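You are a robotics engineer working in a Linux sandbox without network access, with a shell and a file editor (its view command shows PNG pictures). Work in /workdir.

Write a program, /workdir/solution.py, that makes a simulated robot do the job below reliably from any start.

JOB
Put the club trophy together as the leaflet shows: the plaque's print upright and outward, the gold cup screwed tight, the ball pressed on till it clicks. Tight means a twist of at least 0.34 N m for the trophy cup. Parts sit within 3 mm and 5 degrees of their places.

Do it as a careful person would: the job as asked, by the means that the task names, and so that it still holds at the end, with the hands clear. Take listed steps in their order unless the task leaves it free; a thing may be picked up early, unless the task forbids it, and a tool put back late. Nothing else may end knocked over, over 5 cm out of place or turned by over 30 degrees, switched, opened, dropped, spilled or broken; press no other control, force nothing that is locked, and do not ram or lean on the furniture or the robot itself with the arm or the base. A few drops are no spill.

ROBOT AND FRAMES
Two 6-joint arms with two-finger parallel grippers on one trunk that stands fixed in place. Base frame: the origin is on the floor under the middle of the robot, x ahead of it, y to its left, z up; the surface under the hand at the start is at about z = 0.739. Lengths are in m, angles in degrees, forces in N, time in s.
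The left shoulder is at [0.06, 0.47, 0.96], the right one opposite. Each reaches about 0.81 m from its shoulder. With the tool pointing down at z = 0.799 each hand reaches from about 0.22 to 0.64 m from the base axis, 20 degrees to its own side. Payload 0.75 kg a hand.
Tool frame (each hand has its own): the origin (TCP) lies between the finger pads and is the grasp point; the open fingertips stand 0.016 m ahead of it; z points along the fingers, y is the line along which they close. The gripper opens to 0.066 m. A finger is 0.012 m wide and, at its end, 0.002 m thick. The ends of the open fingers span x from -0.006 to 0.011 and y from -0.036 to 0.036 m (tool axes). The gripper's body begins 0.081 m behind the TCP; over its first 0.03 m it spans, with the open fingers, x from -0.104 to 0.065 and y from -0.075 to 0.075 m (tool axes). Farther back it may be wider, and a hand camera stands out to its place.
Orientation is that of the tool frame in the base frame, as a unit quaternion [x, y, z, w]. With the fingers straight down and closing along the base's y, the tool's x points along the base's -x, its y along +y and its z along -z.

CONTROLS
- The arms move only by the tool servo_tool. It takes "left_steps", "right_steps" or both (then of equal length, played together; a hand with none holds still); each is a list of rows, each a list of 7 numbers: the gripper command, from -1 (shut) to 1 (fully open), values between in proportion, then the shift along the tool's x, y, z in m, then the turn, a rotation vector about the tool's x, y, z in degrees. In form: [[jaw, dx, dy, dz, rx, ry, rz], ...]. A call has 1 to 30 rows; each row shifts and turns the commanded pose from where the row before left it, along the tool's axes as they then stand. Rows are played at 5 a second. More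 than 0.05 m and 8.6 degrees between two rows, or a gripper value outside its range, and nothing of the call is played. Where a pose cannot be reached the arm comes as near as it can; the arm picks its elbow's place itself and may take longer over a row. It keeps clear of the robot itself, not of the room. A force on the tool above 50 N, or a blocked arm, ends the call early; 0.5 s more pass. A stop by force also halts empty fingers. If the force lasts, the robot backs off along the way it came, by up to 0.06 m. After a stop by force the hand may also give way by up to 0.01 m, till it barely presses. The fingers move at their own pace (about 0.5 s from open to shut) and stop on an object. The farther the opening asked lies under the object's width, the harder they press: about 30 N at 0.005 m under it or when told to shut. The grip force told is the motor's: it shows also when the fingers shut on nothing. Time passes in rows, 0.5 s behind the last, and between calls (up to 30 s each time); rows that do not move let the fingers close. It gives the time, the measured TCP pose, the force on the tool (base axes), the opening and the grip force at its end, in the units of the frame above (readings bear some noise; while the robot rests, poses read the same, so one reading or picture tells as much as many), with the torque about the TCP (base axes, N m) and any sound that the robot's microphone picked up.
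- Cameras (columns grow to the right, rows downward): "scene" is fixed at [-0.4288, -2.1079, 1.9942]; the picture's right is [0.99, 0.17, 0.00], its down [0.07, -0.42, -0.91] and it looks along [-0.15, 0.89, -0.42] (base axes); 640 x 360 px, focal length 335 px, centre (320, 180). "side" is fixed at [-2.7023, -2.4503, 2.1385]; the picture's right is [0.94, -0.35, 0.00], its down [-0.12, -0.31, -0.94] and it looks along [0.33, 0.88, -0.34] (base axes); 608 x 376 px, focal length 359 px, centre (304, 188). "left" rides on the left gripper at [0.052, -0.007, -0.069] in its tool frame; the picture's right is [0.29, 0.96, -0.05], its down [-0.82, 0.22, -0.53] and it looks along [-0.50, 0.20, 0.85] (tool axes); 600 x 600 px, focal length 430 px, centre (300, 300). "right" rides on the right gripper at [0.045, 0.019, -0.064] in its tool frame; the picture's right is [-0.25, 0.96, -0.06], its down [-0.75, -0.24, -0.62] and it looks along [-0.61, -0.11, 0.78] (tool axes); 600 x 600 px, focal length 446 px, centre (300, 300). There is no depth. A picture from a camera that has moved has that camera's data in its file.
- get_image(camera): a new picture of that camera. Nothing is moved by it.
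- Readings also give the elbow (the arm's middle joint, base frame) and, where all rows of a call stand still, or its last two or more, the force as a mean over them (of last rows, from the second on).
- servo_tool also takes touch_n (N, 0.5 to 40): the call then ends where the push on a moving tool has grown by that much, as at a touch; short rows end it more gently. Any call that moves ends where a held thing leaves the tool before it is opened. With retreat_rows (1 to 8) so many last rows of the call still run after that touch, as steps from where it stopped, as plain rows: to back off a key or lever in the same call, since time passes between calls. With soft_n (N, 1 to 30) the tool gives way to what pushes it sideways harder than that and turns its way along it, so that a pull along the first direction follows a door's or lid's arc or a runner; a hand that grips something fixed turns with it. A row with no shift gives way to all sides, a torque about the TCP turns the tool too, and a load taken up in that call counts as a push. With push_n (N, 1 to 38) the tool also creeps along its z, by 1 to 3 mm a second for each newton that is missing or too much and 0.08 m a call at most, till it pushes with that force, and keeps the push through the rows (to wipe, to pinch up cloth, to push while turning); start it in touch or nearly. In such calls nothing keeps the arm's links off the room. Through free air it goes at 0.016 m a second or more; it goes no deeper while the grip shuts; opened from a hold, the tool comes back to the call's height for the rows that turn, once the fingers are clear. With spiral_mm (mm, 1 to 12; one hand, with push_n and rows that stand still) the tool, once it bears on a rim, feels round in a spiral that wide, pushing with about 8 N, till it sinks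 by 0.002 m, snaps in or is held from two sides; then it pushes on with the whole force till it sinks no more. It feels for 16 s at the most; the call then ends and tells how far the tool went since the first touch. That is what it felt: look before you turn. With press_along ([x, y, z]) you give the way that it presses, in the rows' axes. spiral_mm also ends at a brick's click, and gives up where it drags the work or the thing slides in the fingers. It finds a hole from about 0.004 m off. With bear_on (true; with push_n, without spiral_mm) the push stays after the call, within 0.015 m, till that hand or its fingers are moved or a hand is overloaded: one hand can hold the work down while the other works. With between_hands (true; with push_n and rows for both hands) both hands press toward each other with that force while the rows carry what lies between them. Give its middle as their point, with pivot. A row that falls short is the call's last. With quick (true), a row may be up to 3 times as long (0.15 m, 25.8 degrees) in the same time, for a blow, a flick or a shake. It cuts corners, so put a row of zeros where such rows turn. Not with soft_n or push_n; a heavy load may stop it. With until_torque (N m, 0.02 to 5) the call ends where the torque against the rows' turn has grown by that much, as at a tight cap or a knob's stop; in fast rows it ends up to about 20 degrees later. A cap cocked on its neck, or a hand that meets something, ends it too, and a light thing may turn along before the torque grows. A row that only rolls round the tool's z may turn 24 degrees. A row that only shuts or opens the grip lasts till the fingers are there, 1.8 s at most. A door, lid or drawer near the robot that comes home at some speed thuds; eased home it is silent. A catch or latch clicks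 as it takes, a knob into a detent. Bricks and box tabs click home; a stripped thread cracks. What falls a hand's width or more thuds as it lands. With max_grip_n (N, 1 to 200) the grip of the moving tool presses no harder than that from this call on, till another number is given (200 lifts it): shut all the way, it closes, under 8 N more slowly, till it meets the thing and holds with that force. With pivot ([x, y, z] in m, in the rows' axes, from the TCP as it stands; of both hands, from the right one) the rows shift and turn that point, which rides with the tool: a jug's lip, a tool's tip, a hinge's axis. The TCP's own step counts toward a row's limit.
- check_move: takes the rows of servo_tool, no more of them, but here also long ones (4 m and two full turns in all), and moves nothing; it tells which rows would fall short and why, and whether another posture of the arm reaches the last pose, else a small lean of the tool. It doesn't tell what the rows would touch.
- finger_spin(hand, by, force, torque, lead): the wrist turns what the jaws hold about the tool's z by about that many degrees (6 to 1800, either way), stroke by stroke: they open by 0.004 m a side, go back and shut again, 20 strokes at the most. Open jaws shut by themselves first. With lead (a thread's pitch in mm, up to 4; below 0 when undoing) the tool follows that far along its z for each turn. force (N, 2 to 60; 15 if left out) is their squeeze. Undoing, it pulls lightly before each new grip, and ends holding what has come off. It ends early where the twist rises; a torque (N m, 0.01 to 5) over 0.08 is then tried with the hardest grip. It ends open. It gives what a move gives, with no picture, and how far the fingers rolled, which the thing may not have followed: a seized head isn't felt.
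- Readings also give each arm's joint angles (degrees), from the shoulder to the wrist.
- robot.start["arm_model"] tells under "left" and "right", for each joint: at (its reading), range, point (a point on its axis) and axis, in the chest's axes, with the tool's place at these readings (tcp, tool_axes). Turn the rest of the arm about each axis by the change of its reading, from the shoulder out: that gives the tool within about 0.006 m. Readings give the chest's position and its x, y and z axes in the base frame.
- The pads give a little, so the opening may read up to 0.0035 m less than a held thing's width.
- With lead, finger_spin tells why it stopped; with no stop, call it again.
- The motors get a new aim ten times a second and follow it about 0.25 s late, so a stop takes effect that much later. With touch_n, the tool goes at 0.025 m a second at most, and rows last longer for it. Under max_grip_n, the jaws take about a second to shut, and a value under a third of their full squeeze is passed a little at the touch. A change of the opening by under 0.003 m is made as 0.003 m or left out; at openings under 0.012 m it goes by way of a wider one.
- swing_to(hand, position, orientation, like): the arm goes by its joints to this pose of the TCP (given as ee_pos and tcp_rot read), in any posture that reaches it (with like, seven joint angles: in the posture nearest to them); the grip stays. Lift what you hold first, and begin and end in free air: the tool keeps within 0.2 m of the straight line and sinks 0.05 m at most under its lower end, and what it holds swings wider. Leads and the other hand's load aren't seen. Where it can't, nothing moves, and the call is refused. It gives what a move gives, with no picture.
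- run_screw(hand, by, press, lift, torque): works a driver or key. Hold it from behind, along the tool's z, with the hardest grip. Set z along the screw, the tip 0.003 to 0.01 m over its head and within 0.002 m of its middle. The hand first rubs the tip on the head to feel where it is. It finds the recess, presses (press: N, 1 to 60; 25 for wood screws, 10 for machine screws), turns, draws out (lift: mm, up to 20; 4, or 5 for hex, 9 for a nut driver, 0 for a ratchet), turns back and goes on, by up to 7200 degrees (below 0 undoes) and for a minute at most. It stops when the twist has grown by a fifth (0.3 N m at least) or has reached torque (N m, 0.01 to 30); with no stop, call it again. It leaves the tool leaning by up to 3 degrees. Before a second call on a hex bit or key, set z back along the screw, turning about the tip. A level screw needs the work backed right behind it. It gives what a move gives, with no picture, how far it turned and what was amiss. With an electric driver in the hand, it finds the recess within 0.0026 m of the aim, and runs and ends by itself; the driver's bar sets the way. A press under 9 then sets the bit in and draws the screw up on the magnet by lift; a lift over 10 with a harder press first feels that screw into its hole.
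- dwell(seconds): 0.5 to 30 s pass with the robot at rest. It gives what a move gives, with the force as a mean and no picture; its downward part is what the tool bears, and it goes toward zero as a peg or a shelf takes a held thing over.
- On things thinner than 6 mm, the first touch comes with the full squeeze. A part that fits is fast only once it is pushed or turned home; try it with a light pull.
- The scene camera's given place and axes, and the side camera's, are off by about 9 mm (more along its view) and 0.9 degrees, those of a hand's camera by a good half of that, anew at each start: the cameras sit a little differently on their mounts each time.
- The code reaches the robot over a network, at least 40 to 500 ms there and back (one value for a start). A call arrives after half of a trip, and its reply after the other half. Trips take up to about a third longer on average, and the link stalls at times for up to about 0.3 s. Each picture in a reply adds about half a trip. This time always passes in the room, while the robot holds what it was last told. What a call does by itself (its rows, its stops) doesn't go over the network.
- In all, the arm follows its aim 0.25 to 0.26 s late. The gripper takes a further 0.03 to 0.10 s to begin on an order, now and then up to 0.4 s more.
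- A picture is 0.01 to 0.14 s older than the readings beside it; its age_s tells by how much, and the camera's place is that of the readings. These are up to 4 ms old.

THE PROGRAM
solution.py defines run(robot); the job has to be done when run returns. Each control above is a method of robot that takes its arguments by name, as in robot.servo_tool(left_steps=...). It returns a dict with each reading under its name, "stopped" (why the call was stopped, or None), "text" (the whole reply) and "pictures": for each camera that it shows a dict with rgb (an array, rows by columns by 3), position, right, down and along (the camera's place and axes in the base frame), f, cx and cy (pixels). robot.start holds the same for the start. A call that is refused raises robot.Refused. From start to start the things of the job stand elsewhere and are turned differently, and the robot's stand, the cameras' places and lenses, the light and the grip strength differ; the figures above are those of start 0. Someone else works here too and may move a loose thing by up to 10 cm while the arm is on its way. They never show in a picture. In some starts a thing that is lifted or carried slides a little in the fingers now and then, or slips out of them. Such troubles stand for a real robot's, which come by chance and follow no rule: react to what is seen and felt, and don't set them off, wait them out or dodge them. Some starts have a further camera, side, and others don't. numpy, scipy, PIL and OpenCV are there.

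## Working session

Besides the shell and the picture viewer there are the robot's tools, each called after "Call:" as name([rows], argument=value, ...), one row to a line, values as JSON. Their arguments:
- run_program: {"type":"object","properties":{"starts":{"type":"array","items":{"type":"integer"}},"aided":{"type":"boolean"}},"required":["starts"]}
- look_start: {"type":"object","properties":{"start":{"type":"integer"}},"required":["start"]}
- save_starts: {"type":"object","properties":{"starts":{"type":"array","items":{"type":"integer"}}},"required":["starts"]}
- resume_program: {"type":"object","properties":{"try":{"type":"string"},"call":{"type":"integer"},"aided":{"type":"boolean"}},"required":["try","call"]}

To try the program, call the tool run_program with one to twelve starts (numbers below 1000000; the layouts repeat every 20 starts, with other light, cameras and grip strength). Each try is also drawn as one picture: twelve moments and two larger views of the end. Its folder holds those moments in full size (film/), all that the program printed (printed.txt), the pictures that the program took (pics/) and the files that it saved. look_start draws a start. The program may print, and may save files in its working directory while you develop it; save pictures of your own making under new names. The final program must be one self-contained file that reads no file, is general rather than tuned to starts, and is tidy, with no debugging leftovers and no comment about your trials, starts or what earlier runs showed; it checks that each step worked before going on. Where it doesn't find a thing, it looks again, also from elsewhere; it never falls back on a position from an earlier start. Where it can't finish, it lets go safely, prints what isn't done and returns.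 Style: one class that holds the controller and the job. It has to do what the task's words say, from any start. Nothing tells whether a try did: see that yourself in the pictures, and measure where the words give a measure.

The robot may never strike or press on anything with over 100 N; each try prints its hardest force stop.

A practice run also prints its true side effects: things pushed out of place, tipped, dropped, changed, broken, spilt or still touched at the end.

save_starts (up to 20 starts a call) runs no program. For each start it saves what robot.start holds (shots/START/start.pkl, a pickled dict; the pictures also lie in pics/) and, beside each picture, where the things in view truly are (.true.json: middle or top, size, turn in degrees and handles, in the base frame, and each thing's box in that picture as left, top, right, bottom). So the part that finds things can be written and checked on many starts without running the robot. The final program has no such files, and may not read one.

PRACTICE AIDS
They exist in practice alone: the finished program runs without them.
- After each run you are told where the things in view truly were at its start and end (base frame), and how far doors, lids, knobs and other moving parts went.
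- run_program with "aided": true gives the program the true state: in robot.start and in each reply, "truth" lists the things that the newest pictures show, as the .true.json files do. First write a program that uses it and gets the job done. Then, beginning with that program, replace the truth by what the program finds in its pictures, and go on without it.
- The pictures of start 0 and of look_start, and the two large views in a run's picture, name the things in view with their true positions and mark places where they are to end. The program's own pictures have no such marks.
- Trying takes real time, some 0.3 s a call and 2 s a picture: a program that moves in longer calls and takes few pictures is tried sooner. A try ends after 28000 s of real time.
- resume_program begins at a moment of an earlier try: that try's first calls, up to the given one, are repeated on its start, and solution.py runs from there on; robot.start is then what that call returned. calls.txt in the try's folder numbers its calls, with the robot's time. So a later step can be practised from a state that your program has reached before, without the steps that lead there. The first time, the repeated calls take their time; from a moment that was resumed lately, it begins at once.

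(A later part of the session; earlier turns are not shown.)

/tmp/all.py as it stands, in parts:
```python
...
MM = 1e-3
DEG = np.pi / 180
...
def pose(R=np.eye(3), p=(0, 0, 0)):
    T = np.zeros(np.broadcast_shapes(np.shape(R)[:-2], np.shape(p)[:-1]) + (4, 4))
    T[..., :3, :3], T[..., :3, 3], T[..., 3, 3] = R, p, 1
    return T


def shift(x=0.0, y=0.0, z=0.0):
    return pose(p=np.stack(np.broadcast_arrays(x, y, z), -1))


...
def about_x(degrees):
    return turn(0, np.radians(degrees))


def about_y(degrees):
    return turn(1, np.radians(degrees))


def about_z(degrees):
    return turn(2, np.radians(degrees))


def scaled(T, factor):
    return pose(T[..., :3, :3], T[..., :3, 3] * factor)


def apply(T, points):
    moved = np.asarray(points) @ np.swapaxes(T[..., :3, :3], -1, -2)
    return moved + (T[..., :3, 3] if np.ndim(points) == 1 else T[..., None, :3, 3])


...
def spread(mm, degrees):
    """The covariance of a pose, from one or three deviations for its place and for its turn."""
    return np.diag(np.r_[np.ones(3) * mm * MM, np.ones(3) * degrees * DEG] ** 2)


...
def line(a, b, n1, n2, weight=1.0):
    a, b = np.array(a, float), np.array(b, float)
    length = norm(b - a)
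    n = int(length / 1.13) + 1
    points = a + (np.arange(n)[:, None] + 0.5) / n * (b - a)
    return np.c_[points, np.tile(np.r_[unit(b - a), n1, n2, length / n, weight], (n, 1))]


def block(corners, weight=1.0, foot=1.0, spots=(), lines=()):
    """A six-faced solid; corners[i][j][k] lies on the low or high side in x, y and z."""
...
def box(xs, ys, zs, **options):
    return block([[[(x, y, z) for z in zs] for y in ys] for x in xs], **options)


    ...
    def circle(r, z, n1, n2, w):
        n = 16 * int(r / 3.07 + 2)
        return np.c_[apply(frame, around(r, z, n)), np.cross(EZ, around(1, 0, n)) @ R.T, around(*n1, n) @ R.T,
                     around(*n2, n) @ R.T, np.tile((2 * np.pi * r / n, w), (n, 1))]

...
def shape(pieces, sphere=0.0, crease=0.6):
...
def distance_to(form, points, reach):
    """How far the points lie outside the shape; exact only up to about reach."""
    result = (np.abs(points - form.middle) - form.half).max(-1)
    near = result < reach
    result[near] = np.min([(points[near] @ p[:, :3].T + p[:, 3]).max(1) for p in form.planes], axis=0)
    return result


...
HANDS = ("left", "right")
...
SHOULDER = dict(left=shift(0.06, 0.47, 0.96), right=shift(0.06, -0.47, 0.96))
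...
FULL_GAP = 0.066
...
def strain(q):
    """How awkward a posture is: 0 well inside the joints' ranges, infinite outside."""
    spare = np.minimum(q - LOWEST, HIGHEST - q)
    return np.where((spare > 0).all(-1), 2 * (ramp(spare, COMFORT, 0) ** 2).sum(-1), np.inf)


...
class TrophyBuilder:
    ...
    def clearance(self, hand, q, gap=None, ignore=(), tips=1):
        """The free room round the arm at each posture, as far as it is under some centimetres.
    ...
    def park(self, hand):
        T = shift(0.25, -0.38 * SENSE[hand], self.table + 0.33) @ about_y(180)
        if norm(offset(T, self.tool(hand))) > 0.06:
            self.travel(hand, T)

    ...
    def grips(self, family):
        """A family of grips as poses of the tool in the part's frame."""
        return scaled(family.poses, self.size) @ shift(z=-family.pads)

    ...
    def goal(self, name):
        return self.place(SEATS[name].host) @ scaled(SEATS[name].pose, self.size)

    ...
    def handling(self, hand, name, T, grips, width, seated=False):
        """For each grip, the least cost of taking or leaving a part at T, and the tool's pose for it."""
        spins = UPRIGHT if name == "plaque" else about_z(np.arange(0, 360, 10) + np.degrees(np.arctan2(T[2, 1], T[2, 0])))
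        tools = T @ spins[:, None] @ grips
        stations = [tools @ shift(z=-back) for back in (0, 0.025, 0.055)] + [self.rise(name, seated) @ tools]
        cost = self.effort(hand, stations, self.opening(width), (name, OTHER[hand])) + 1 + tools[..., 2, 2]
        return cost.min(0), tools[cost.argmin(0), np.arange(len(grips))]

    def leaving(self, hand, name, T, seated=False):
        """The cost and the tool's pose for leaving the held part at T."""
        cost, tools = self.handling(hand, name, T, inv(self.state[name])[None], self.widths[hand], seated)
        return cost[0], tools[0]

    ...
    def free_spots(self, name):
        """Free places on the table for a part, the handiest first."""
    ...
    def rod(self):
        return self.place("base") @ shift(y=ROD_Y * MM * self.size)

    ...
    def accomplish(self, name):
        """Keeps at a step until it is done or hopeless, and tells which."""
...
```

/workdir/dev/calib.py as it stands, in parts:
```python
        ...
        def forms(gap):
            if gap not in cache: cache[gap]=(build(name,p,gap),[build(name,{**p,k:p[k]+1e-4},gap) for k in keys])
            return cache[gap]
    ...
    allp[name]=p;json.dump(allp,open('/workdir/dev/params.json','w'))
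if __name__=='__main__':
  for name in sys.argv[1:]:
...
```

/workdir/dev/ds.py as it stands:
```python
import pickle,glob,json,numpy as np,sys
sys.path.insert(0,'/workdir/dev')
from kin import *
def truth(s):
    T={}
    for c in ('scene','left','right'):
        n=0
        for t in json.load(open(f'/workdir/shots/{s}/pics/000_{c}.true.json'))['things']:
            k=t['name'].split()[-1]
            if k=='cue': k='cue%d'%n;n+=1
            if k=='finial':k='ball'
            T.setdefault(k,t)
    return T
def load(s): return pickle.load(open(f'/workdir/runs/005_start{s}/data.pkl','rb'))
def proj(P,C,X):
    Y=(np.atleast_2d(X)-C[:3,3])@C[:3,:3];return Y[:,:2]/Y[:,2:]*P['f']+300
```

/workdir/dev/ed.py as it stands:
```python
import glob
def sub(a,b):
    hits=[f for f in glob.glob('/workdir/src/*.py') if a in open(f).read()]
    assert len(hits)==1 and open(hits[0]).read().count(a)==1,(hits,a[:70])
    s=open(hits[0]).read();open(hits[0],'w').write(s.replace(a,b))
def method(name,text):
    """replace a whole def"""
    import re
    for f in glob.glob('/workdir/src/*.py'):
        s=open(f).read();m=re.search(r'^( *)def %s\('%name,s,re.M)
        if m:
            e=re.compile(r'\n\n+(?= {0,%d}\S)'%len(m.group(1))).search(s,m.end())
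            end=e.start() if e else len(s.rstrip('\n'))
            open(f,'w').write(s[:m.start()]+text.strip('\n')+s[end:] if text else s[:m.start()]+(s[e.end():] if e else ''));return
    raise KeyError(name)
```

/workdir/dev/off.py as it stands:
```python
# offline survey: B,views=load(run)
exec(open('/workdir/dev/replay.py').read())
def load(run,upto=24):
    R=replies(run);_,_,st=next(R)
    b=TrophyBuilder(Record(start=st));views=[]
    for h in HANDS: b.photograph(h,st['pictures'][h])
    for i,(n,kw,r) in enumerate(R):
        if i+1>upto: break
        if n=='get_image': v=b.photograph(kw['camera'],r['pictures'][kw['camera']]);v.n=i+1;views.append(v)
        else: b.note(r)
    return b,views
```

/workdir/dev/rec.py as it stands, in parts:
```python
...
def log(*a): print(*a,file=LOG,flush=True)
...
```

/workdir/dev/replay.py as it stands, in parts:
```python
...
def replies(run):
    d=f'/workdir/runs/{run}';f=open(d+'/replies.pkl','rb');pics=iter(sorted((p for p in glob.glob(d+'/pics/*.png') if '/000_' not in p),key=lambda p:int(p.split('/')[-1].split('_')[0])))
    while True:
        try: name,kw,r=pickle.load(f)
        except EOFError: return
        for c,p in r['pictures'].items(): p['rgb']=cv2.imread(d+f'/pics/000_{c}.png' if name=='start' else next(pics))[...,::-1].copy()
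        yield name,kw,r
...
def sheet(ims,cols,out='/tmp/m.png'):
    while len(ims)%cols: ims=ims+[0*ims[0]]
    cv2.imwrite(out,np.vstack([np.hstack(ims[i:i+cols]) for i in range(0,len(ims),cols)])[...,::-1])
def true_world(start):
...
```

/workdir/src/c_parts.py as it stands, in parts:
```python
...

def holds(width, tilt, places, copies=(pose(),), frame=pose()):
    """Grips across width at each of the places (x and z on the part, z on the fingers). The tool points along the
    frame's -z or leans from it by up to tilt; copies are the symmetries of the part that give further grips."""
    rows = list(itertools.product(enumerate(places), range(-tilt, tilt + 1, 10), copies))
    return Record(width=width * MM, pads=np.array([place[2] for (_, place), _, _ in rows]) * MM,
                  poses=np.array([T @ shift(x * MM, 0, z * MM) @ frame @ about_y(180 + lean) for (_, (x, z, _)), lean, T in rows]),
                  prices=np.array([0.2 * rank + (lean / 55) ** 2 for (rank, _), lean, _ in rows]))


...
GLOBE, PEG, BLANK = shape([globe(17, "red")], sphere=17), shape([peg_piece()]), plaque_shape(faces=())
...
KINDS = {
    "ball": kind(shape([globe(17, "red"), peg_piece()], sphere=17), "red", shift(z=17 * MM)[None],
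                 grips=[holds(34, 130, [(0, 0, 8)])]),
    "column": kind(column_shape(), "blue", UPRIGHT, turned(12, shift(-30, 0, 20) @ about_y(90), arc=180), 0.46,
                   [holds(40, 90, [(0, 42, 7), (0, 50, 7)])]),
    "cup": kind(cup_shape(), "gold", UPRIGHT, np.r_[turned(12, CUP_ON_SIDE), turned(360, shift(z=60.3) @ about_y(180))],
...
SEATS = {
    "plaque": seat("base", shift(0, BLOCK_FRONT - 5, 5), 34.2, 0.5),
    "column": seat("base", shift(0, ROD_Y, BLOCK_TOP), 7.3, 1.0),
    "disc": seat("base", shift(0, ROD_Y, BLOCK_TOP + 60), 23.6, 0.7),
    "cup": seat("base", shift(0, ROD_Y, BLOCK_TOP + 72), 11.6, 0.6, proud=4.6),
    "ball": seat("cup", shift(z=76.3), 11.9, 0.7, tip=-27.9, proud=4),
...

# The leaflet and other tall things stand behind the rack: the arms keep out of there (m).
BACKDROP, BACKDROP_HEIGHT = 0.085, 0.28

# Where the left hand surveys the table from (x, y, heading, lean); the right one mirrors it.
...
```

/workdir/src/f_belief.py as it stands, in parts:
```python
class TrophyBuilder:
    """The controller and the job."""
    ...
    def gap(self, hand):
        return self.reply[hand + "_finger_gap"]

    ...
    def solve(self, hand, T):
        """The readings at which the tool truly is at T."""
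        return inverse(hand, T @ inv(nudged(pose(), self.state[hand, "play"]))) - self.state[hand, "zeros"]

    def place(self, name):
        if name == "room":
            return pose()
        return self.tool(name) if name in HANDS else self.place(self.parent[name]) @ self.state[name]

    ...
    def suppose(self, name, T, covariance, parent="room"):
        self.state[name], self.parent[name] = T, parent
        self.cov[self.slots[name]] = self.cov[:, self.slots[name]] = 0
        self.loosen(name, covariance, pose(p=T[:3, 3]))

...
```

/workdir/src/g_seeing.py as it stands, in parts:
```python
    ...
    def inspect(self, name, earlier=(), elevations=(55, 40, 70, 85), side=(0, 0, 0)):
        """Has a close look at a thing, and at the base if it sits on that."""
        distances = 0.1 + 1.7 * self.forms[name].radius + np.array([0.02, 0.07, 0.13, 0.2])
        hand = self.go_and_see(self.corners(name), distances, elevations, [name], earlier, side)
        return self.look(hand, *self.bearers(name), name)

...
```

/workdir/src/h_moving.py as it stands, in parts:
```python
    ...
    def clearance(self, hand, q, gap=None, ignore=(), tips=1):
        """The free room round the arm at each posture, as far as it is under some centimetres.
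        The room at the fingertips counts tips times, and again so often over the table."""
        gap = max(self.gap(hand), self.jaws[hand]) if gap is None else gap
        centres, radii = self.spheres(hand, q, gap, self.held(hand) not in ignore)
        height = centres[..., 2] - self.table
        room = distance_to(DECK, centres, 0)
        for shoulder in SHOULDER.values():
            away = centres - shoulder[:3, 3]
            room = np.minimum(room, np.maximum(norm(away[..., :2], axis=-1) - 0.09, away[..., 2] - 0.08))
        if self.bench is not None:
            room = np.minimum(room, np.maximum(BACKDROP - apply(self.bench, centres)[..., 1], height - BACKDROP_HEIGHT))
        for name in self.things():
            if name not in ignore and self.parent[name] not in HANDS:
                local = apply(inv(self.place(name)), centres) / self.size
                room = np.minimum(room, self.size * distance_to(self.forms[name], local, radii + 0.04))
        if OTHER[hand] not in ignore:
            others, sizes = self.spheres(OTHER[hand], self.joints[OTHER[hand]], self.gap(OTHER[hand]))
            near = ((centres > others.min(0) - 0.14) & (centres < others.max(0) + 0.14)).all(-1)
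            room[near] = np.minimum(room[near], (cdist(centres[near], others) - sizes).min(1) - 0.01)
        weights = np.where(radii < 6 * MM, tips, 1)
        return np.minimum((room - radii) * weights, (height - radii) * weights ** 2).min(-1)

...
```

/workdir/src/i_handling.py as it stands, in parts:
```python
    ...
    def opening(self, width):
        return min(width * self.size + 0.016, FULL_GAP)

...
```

```bash
cd /workdir && grep -E '==|XX|>>' runs/018_start6/log.txt | grep -vE 'identify|found|relay|seated' | cut -c1-150; grep twist runs/018_start6/log.txt | tail -8; python - <<'EOF'
exec(open('/workdir/dev/replay.py').read())
import json
im=np.full((800,1300,3),255,'u1')
P=lambda p:(int(650+p[0]*700),int(560-p[1]*700))
names={}
for st in range(20):
    s,tz,W=true_world(st);B=inv(W['rack']);seen={}
    for s2 in (st,st+20):
      for f in glob.glob(f'shots/{s2}/pics/*.true.json'):
        for t in json.load(open(f))['things']: seen[t['name']]=t
    for n,t in seen.items():
        if n.split()[-1] in 'base cue column disc plaque cup finial'.split():
            cv2.circle(im,P(apply(B,np.array(t['centre']))),3,(255,0,0) if 'ball' in n else (0,150,0),-1);continue
        if 'centre' not in t: continue
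        names.setdefault(n,[]).append((st,t['size']))
        T=B@shift(*t['centre'])@about_z(t['yaw']);a,b=np.array(t['size'][:2])/2
        cv2.polylines(im,[np.array([P(apply(T,np.array([x,y,0]))) for x,y in ((a,b),(-a,b),(-a,-b),(a,-b))])],1,(0,0,255) if t['size'][2]>.12 else (150,150,150))
    for h in HANDS: cv2.circle(im,P(apply(B,SHOULDER[h][:3,3])),4,(0,0,0))
for x in np.arange(-.9,.91,.1): cv2.putText(im,'%.1f'%x,P((x,-.3)),0,.4,0);cv2.line(im,P((x,-.3)),P((x,-.28)),0)
for y in np.arange(-.3,.8,.1): cv2.putText(im,'%.1f'%y,P((-.92,y)),0,.4,0)
cv2.line(im,P((-.9,.085)),P((.9,.085)),(255,0,255))
sheet([im],1)
for n,v in names.items(): print(n,len(v),v[0][1])
EOF
```

```text
2 == survey t 2 cpu 1
28 == drag [ 0.37 -0.02] [ 0.32 -0.03] t 64 cpu 62
49 == read_print t 143 cpu 65
== lettering (True, np.float32(0.17011629))
49 == pick plaque right cost 1.4 tilt 10 [-29.  -0.  46.] at [ 265. -203.  771.] up 1.00 t 143 cpu 65
61 == insert right plaque t 171 cpu 65
79 == release right plaque base t 215 cpu 67
83 == pick column left cost 0.1 tilt 10 [ 0. -0. 42.] at [364. 281. 770.] up 1.00 t 223 cpu 69
97 == insert left column t 256 cpu 69
112 == release left column base t 295 cpu 72
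117 == pick disc left cost 2.7 tilt 30 [1. 1. 9.] at [235.  84. 746.] up 1.00 t 306 cpu 73
129 == insert left disc t 333 cpu 74
145 == release left disc base t 374 cpu 77
149 == pick cup left cost 0.1 tilt 10 [-0. -0. 53.] at [251. 199. 770.] up 1.00 t 384 cpu 78
160 == insert left cup t 408 cpu 79
181 == release left cup base t 454 cpu 82
186 == screw t 469 cpu 83
  >> 201 servo_tool ['stopped in row 28 (right hand): the torque grew by the amount asked; the commanded pose is now the measured one']
236 XX screw RuntimeError("the cup isn't tight yet") <
238 == screw t 574 cpu 85
  >> 259 servo_tool ['stopped in row 15 (right hand): the torque grew by the amount asked; the commanded pose is now the measured one']
294 XX screw RuntimeError("the cup isn't tight yet") <
296 == screw t 681 cpu 88
  >> 308 servo_tool ['stopped in row 9 (right hand): the torque grew by the amount asked; the commanded pose is now the measured one']
343 XX screw RuntimeError("the cup isn't tight yet") <
345 == screw t 773 cpu 90
  >> 357 servo_tool ['stopped in row 8 (right hand): the torque grew by the amount asked; the commanded pose is now the measured one']
392 XX screw RuntimeError("the cup isn't tight yet") <
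394 == screw t 866 cpu 92
  >> 408 servo_tool ['stopped in row 9 (right hand): the torque grew by the amount asked; the commanded pose is now the measured one']
443 XX screw RuntimeError("the cup isn't tight yet") <
445 == screw t 962 cpu 94
  >> 458 servo_tool ['stopped in row 8 (right hand): the torque grew by the amount asked; the commanded pose is now the measured one']
493 XX screw RuntimeError("the cup isn't tight yet") <
495 == screw t 1057 cpu 96
  >> 510 servo_tool ['stopped in row 7 (right hand): the torque grew by the amount asked; the commanded pose is now the measured one']
545 XX screw RuntimeError("the cup isn't tight yet") <
547 == screw t 1155 cpu 99
  >> 559 servo_tool ['stopped in row 9 (right hand): the torque grew by the amount asked; the commanded pose is now the measured one']
594 XX screw RuntimeError("the cup isn't tight yet") <
596 == screw t 1249 cpu 101
  >> 629 servo_tool ['stopped in row 3 (right hand): the torque grew by the amount asked; the commanded pose is now the measured one']
646 == find_peg t 1392 cpu 103
== END ['base', 'plaque', 'column', 'disc', 'cup']
586  twist 0.02 q6 71.3 [0.9, 1.8, 30.3] z 912.3
587  twist 0.10 q6 76.3 [2.8, 2.6, 27.0] z 912.2
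588  twist 0.04 q6 81.5 [3.6, 4.7, 33.7] z 912.1
589  twist 0.04 q6 86.5 [1.9, 1.1, 31.5] z 912.1
636  twist 0.39 q6 -19.9 [4.7, 4.9, 9.8] z 907.0
637  twist 0.49 q6 -19.8 [2.5, 1.5, 11.0] z 907.0
638  twist 0.55 q6 -19.8 [0.4, 1.0, 9.5] z 907.0
639  twist 0.68 q6 -19.6 [0.4, -1.3, 13.7] z 906.9
trophy leaflet 20 [0.406, 0.186, 0.256]
wiring chart 16 [0.402, 0.185, 0.254]
```

View /tmp/m.png

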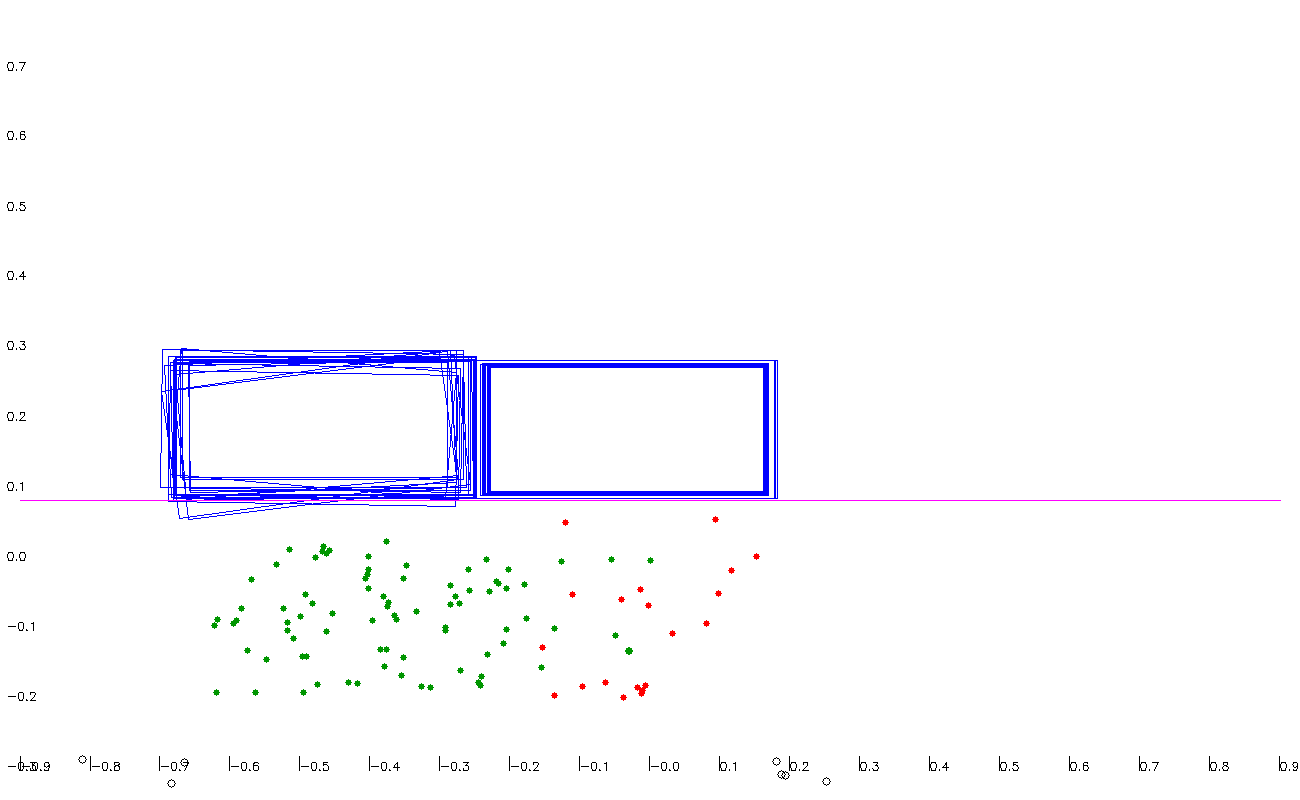

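```bash
cd /workdir && python - <<'EOF'
exec(open('/workdir/dev/replay.py').read())
seen={}
for f in sorted(glob.glob('runs/*/replies.pkl')):
    st=int(f.split('start')[1].split('/')[0]);g=open(f,'rb')
    while 1:
        try: n,kw,r=pickle.load(g)
        except Exception: break
        tr=r.get('truth') or []
        for t in (tr['things'] if isinstance(tr,dict) else tr):
            if t['name'].split()[-1] not in 'base cue column disc plaque cup finial chart'.split() and t['name']!='trophy leaflet': seen.setdefault((t['name'],st%20),t)
for (n,st),t in sorted(seen.items()):
    s,tz,W=true_world(st);B=inv(W['rack']);T=B@shift(*t['centre'])@about_z(t['yaw'])
    print(n,st,(T[:3,3]*1e3).round(),round(np.arctan2(T[1,0],T[0,0])/DEG),t['size'])
EOF
```

```text
new felt pad 5 [500. -95.  12.] 44 [0.167, 0.167, 0.024]
new felt pad 11 [581. -94.  11.] 54 [0.158, 0.158, 0.023]
new felt pad 18 [476. -73.  12.] 121 [0.161, 0.161, 0.023]
new felt pad 19 [488. -97.  12.] 63 [0.168, 0.168, 0.024]
polisher leaflet 1 [303. 190. 127.] 90 [0.402, 0.185, 0.254]
polisher leaflet 3 [301. 192. 127.] 90 [0.402, 0.184, 0.254]
polisher leaflet 5 [301. 190. 129.] 90 [0.409, 0.188, 0.258]
polisher leaflet 6 [300. 191. 135.] 90 [0.429, 0.197, 0.271]
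polisher leaflet 8 [300. 192. 130.] 90 [0.411, 0.188, 0.26]
polisher leaflet 10 [302. 190. 135.] 90 [0.429, 0.197, 0.271]
polisher leaflet 11 [303. 188. 124.] 90 [0.391, 0.179, 0.247]
polisher leaflet 14 [300. 191. 127.] 90 [0.402, 0.184, 0.254]
polisher leaflet 15 [302. 189. 136.] 90 [0.429, 0.197, 0.271]
polisher leaflet 16 [302. 189. 135.] 90 [0.429, 0.197, 0.271]
polisher leaflet 18 [302. 188. 125.] 90 [0.394, 0.18, 0.249]
polisher leaflet 19 [301. 190. 128.] 90 [0.405, 0.186, 0.256]Traceback (most recent call last):
  File "<stdin>", line 12, in <module>
KeyError: 'yaw'
```

View /workdir/runs/018_start11/film.png

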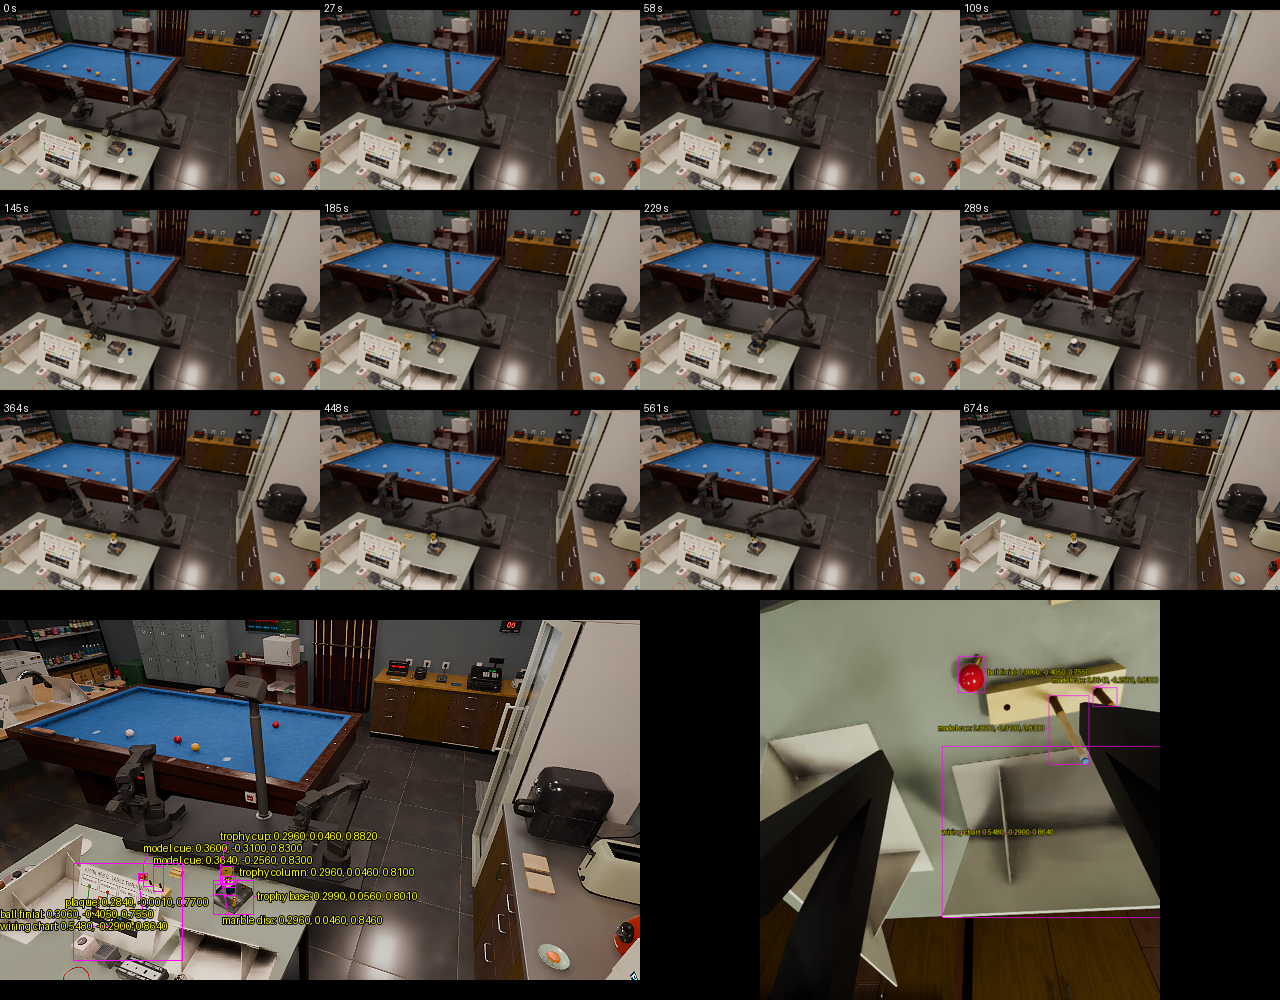

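```bash
cd /workdir && cat > /tmp/e.py <<'EOF'
exec(open('/workdir/dev/ed.py').read())
sub("""# The leaflet and other tall things stand behind the rack: the arms keep out of there (m).
BACKDROP, BACKDROP_HEIGHT = 0.085, 0.28
""","""# Leaflets lean behind and beside the rack, and other work lies beyond them: the arms keep out of there.
BACKDROP = shape([block([[[(x, y, 0), (x, y + 65, 280)] for y in (80, 600)] for x in (-900, 900)]),
                  block([[[(x, y, 0), (x + 50, y, 280)] for y in (-35, 600)] for x in (195, 900)]),
                  box((330, 900), (-300, 0), (0, 80))])
""")
sub("np.maximum(BACKDROP - apply(self.bench, centres)[..., 1], height - BACKDROP_HEIGHT))","distance_to(BACKDROP, apply(self.bench, centres), radii + 0.04))")
EOF
python /tmp/e.py; cat >> dev/off.py <<'EOF'
def state(run,tag):
    b=TrophyBuilder.__new__(TrophyBuilder);b.__dict__.update(pickle.load(open(f'/workdir/runs/{run}/state_{tag}.pkl','rb')));return b
EOF
cat > /tmp/a.py <<'EOF'
exec(open('/workdir/dev/off.py').read())
for run in ('018_start11','018_start6'):
    b=state(run,'end');T=b.place('ball');print(T[:3,3],'peg',-T[:3,2])
    fam=KINDS['ball'].grips[0];G=b.grips(fam)
    for h in HANDS:
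        print(h,'take',b.handling(h,'ball',T,G,fam.width)[0].round(1))
        print(h,'seat',b.handling(h,'ball',b.goal('ball'),G,fam.width,True)[0].round(1))
    print(len(b.free_spots('ball')))
EOF
python /tmp/a.py; python dev/pics.py 018_start11 4 350 275 275:ball 277 277:ball -f
```

```text
[ 0.31 -0.41  0.76] peg [-0.67  0.58 -0.46]
left take [inf inf inf inf inf inf inf inf inf inf inf inf inf inf inf inf inf inf inf inf inf inf inf inf inf inf inf]
left seat [inf inf 3.4 2.8 2.3 2.1 1.1 0.5 0.4 0.2 0.1 0.1 0.  0.  0.  0.1 0.1 0.2 0.4 0.5 1.3 2.  2.3 2.7 inf inf inf]
right take [inf inf inf inf inf inf inf inf inf inf inf inf inf inf inf inf inf inf inf inf inf inf inf inf inf inf inf]
right seat [inf inf 3.7 3.  2.3 2.1 1.  0.5 0.4 0.2 0.1 0.1 0.  inf 0.  0.1 0.1 0.2 0.4 0.5 1.3 1.9 2.2 2.7 inf inf inf]
34
[ 0.22 -0.16  0.76] peg [-0.11 -0.82  0.57]
left take [inf inf inf inf inf inf inf inf inf inf inf inf inf inf inf inf inf inf inf inf inf inf inf inf inf inf inf]
left seat [inf inf 3.4 2.9 2.5 2.1 0.9 0.5 0.4 0.2 0.1 0.1 0.  inf 0.  0.1 0.1 0.2 0.4 0.5 1.1 2.2 2.5 3.3 inf inf inf]
right take [inf inf inf inf inf inf inf inf inf inf inf inf inf inf inf inf inf inf inf inf inf inf inf inf inf inf inf]
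right seat [inf inf inf inf 2.5 2.1 0.9 0.5 0.4 0.2 0.1 0.1 0.  0.  0.  0.1 0.1 0.2 0.4 0.5 1.1 2.4 2.6 3.2 inf inf inf]
46
```

View /tmp/m.png

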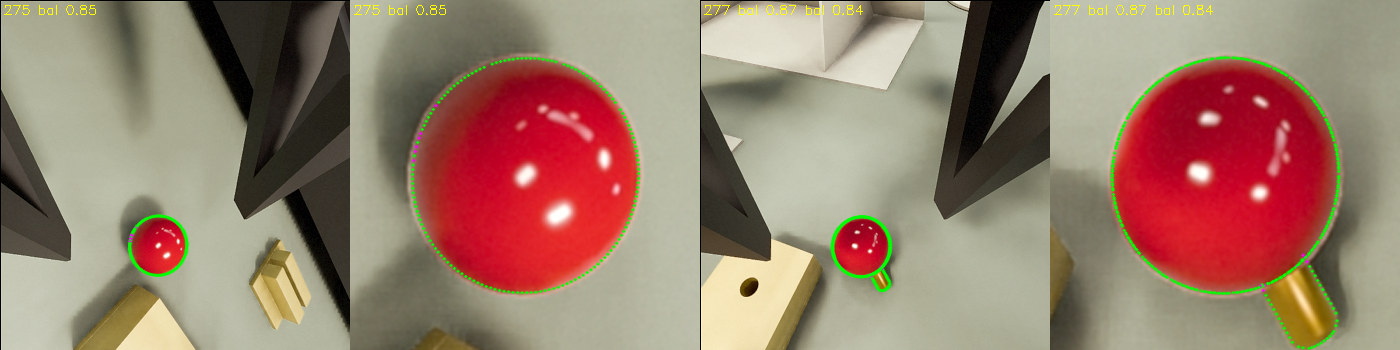

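```bash
cd /workdir && cat > /tmp/a.py <<'EOF'
exec(open('/workdir/dev/off.py').read())
for run in ('018_start11','018_start6'):
    b=state(run,'end');T=b.place('ball');print(T[:3,3],'peg',-T[:3,2],b.table,np.linalg.det(T[:3,:3]))
    fam=KINDS['ball'].grips[0];G=b.grips(fam);h='right'
    tools=(T@about_z(np.arange(0,360,10))[:,None]@G).reshape(-1,4,4);tools=tools[tools[:,2,2]<-.85]
    q=b.solve(h,tools);print(len(q),strain(q)[::4])
    for ig in ((),('rack',),('stand',),('first cue','second cue')):
        print(ig,(b.clearance(h,q,.05,('ball','left')+ig,1)/MM).round()[::4])
    print(np.degrees(np.arctan2(tools[::4,1,0],tools[::4,0,0])).round())
EOF
python /tmp/a.py
```

```text
[ 0.31 -0.41  0.76] peg [-0.67  0.58 -0.46] 0.7392305933321928 0.9999999999999997
76 [0.   0.   0.   0.   0.   0.    inf 1.42 0.17 0.06 0.   0.   0.   0.   0.52 0.    inf  inf 0.  ]
() [-15. -14.  -7.  -7.  -8.  -6.  -5. -12.  -1.  -8. -13.  -9.  -9.  -9.  -3.  -6.  -2.  -1. -17.]
('rack',) [ -6. -14.   3.   5.   5.   8.  -5. -12.   0.  -8. -13.  -9.   3.   6.   6.   7.   3.  -1. -17.]
('stand',) [-15. -14.  -7.  -7.  -8.  -6.  -5. -12.  -1.  -8. -13.  -9.  -9.  -9.  -3.  -6.  -2.  -1. -17.]
('first cue', 'second cue') [-15. -12.  -7.  -7.  -8.  -6.  -5. -12.  -1.  -8. -12.  -9.  -9.  -9.  -3.  -6.  -2.  -1. -17.]
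[-58. -50. -49. -46. -42. -39. -29. -38. -29. -25. 130. 139. 129. 137. 139. 142. 144. 144. 158.]
[ 0.22 -0.16  0.76] peg [-0.11 -0.82  0.57] 0.7388468801279435 0.9999999999999996
54 [0.   0.16 0.07 0.   0.   0.   0.   1.71  inf 1.9  0.9  0.36 0.11 0.  ]
() [-65. -45. -36. -28. -22. -12.  -8. -58. -47. -38. -30. -19.  -8.  -7.]
('rack',) [-65. -45. -36. -28. -22. -12.  -8. -58. -47. -38. -30. -19.  -8.  -7.]
('stand',) [-65. -45. -36. -28. -22. -12.  -1. -58. -47. -38. -30. -19.  -8.  -3.]
('first cue', 'second cue') [-65. -45. -36. -28. -22. -12.  -8. -58. -47. -38. -30. -19.  -8.  -7.]
[ -74.  -85.  -92.  -98. -105. -111. -117.   92.   89.   86.   82.   79.   75.   67.]
```

```bash
cd /workdir && cat > /tmp/e.py <<'EOF'
exec(open('/workdir/dev/ed.py').read())
sub("""grips=[holds(34, 130, [(0, 0, 8)])]),""","""grips=[holds(34, 130, [(0, 0, 8)]), holds(34, 130, [(0, 0, 8)], about_x(np.array([-24, 24])), price=1),
                        holds(34, 80, [(0, 0, 8)], about_x(np.array([-46, 46])), price=2)]),""")
sub("copies=(pose(),), frame=pose()):\n    \"\"\"Grips","copies=(pose(),), frame=pose(), price=0):\n    \"\"\"Grips")
sub("[0.2 * rank + (lean / 55) ** 2 for","[price + 0.2 * rank + (lean / 55) ** 2 for")
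sub("return min(width * self.size + 0.016, FULL_GAP)","return min(width * self.size + 0.013, FULL_GAP)")
EOF
python /tmp/e.py; cat > dev/dry.py <<'EOF'
# kinematic dry run of the planning: dry.py starts...
exec(open('/workdir/dev/off.py').read())
import traceback
class Sim(TrophyBuilder):
    def __init__(s,st):
        d=pickle.load(open(f'/workdir/shots/{st%40}/start.pkl','rb'));super().__init__(Record(start=d,Refused=ZeroDivisionError));s.o=[];s.rng=np.random.default_rng(st)
        k,tz,W=true_world(st%40);s.state['size']=np.log([k]);s.state['table']=np.array([tz])
        for n in KINDS: s.suppose(n,W[n],spread(1,1))
        s.bench=inv(W['rack']);s.forms['ball']=GLOBE;s.forms['plaque']=BLANK
        for h in HANDS: s.park(h)
    def photograph(s,h,p=None): return Record(hand=h,joints=dict(s.joints))
    def measure(s,*a,**k): return 1.
    def anchor(s,h): pass
    def assume(s,*a): pass
    def follow(s,h,path,force=None,**k):
        if not np.isfinite(path).all(): raise RuntimeError('nan path')
        s.joints[h]=np.array(path[-1])
        if s.jaws[h]: s.reply[h+'_finger_gap']=s.jaws[h]
        return bool(k)
    def set_jaws(s,h,g): s.jaws[h]=g;s.reply[h+'_finger_gap']=g or s.widths[h]*s.size
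    def find_peg(s):
        v=s.inspect('ball');s.inspect('ball',[v]);s.forms['ball']=KINDS['ball'].form
        s.state['ball'][:3,:3]=(about_z(s.rng.uniform(0,360))@about_y(s.rng.choice([61,s.rng.uniform(61,180)])))[:3,:3];s.o.append('peg%.1f'%-s.state['ball'][2,2])
    def read_print(s,v): s.forms['plaque']=KINDS['plaque'].form
    def twist(s,h): return 1
    def screw(s): super().screw();s.state['cup']=scaled(SEATS['cup'].pose,s.size)
    def press(s): s.clicked=True;super().press();s.state['ball']=scaled(SEATS['ball'].pose,s.size)
    def pick(s,n,p): s.o.append('%s:%s%.1f'%(n[:3],p.hand[0],p.cost));super().pick(n,p)
    def insert(s,h,n):
        s.o.append('>%.1f'%s.leaving(h,n,s.goal(n),True)[0]);super().insert(h,n);s.state[n]=scaled(SEATS[n].pose@shift(z=SEATS[n].proud),s.size)
    def put_down(s,h,n): s.o.append('DOWN');super().put_down(h,n);s.state[n][2,3]+=.003
    def hand_over(s,h,n): s.o.append('OVER');super().hand_over(h,n)
    def drag(s): s.o.append('drag%.0f'%(norm(s.site-s.rod()[:2,3])/MM));super().drag()
    def advance(s,n):
        try: super().advance(n)
        except RuntimeError as e:
            s.o.append('XX %s <%s>'%(e,' '.join(f.name for f in traceback.extract_tb(e.__traceback__)[2:])));pickle.dump({k:v for k,v in s.__dict__.items() if k!='robot'},open('/tmp/dry%d.pkl'%s.st,'wb'));raise StopIteration
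def dry(st):
    b=Sim(st);b.st=st;t=time.time()
    try:
        for n in ['base',*SEATS]: b.accomplish(n)
    except StopIteration: pass
    return '%d %.0fs '%(st,time.time()-t)+' '.join(b.o)
if __name__=='__main__':
    import multiprocessing as mp
    for r in mp.Pool(2).imap(dry,map(int,sys.argv[1:])): print(r,flush=True)
EOF
python dev/dry.py $(seq 0 19)
```

```text
0 27s peg-0.5 bal:r0.7 DOWN drag245 pla:r2.0 >1.5 col:l0.1 >0.0 dis:l0.0 >0.0 cup:l0.1 >0.0 bal:r0.6 >0.1 fir:r0.1 >0.1 sec:r0.1 >0.0
1 50s drag136 pla:r1.2 >0.7 col:l0.1 >0.0 dis:l0.1 >0.0 cup:r0.1 >0.0 peg-0.5 bal:r2.3 DOWN bal:r0.6 >0.1 fir:r0.1 >0.1 sec:r0.1 >0.0
2 33s peg-0.5 bal:r0.7 DOWN col:l0.0 DOWN drag182 pla:r1.0 >0.6 col:l0.0 >0.0 dis:l0.0 >0.0 cup:l0.1 >0.0 bal:r0.6 >0.1 fir:r0.1 >0.0 sec:r0.1 >0.0
3 17s drag72 pla:r1.7 >1.2 col:r0.1 >0.0 dis:l0.4 >0.0 cup:l0.1 >0.0 peg-0.5 bal:r1.1 >0.2 fir:r1.2 >0.8 XX the right arm has no free way <deliver insert insert travel>
4 21s dis:l0.3 DOWN drag109 pla:r1.9 >1.4 col:l0.1 >0.0 dis:l0.2 >0.0 cup:l0.1 >0.0 peg0.5 bal:r8.9 >3.4 fir:r0.1 >0.1 sec:r0.5 >0.0
5 42s drag56 pla:r1.1 >0.6 col:l0.0 >0.0 dis:l0.0 >0.0 cup:l0.0 >0.0 peg-0.5 bal:r1.5 DOWN bal:r0.5 >0.1 fir:r0.6 >0.2 XX the right arm has no free way <deliver insert insert travel>
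6 46s drag49 pla:r1.1 >0.9 col:l0.1 >0.0 dis:l1.4 >0.1 cup:l0.1 >0.0 peg0.2 bal:r6.5 DOWN bal:r3.2 >0.9 fir:r0.4 >0.2 XX the right arm has no free way <deliver insert insert travel>
7 39s drag113 pla:r1.3 >1.1 col:l0.0 >0.0 dis:l0.0 >0.0 cup:l0.0 >0.0 peg1.0 XX there is no place to set the ball down <fetch relay>
8 19s drag78 pla:r2.0 >1.5 col:l0.1 >0.0 dis:l0.0 >0.0 cup:l0.3 >0.1 peg-0.5 bal:r0.6 >0.1 fir:r0.1 >0.1 sec:r0.4 >0.2
9 18s drag45 pla:r1.4 >0.9 col:l0.1 >0.0 dis:r1.9 >0.0 cup:l0.1 >0.1 peg-0.5 bal:r4.0 >1.0 fir:r0.1 >0.1 sec:r0.5 >0.0
10 21s drag175 pla:r1.5 >1.0 col:l0.1 >0.0 dis:l0.1 >0.0 cup:l0.1 >0.0 peg-0.1 bal:r7.4 >2.9 fir:r0.1 >0.1 sec:r0.1 >0.0
11 15s pla:r1.6 >1.1 col:l0.0 >0.0 dis:l0.0 >0.0 cup:r0.1 >0.0 peg0.5 bal:r6.9 >3.3 fir:r0.6 >0.2 XX the right arm has no free way <deliver insert insert travel>
12 22s drag119 pla:r1.7 >1.2 col:l0.1 >0.0 dis:l0.1 >0.0 cup:l0.1 >0.0 peg-0.5 bal:r1.4 >0.4 fir:r0.1 >0.1 sec:r0.1 >0.0
13 22s drag169 pla:r2.3 >1.8 col:l0.0 >0.0 dis:l0.0 >0.0 cup:l0.0 >0.0 peg-0.5 bal:r1.0 >0.2 fir:r0.1 >0.1 sec:r0.5 >0.0
14 44s drag44 pla:r2.0 >1.4 col:l0.1 >0.0 dis:l0.0 >0.0 cup:l0.1 >0.0 peg-0.5 bal:r4.8 DOWN bal:r0.6 >0.1 fir:r0.4 >0.1 XX the right arm has no free way <deliver insert insert travel>
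15 23s drag21 pla:r1.2 >0.7 col:l0.1 >0.0 dis:l0.1 >0.0 cup:r0.0 >0.0 peg-0.5 bal:r0.9 >0.2 fir:r0.1 >0.1 sec:r0.1 >0.0
16 39s col:l0.0 DOWN drag158 pla:r1.6 >1.1 col:l0.0 >0.0 dis:l0.0 >0.0 cup:l0.0 >0.0 peg0.4 bal:r5.4 DOWN bal:r0.4 >0.1 fir:r0.9 >0.5 XX the right arm has no free way <deliver insert insert travel>
17 23s cup:l0.0 DOWN drag146 pla:r2.0 >1.5 col:l0.0 >0.0 dis:l0.0 >0.0 cup:l0.0 >0.0 peg-0.5 bal:r3.1 >0.5 fir:r0.3 >0.1 sec:r1.1 >0.3multiprocessing.pool.RemoteTraceback: 
"""
Traceback (most recent call last):
  File "/workdir/dev/dry.py", line 39, in dry
    b=Sim(st);b.st=st;t=time.time()
  File "/workdir/dev/dry.py", line 8, in __init__
    for n in KINDS: s.suppose(n,W[n],spread(1,1))
                                ~^^^
KeyError: 'disc'
"""

The above exception was the direct cause of the following exception:

Traceback (most recent call last):
  File "/workdir/dev/dry.py", line 46, in <module>
    for r in mp.Pool(2).imap(dry,map(int,sys.argv[1:])): print(r,flush=True)
             ~~~~~~~~~~~~~~~^^^^^^^^^^^^^^^^^^^^^^^^^^^
KeyError: 'disc'
```

```bash
cd /workdir && python - <<'EOF'
exec(open('/workdir/dev/replay.py').read())
import ds
print([(st,ds.truth(st)['ball']['tilt']) for st in range(40) if 'ball' in ds.truth(st)])
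print({(k,t['tilt']) for st in range(40) for k,t in ds.truth(st).items() if k!='ball' and t.get('tilt')})
print([(st,[k for k in 'base cue0 cue1 column disc plaque cup ball'.split() if k not in ds.truth(st)]) for st in range(40) if len([k for k in 'base cue0 cue1 column disc plaque cup ball'.split() if k not in ds.truth(st)])])
EOF
python dev/pics.py 018_start6 4 350 648 648:ball 650 650:ball -f || tail -30 runs/018_start6/log.txt | head -6
```

```text
[(0, 66), (1, 123), (2, 123), (3, 123), (4, 66), (5, 123), (6, 123), (7, 123), (8, 66), (9, 123), (10, 123), (11, 66), (12, 66), (13, 66), (14, 123), (15, 123), (16, 66), (17, 66), (18, 66), (19, 123), (20, 66), (21, 123), (22, 123), (23, 123), (24, 66), (26, 123), (27, 123), (28, 95), (29, 123), (30, 123), (31, 66), (32, 66), (33, 66), (34, 123), (35, 123), (36, 66), (37, 66), (38, 123), (39, 123)]
set()
[(18, ['disc']), (25, ['column', 'ball']), (30, ['cue1'])]
```

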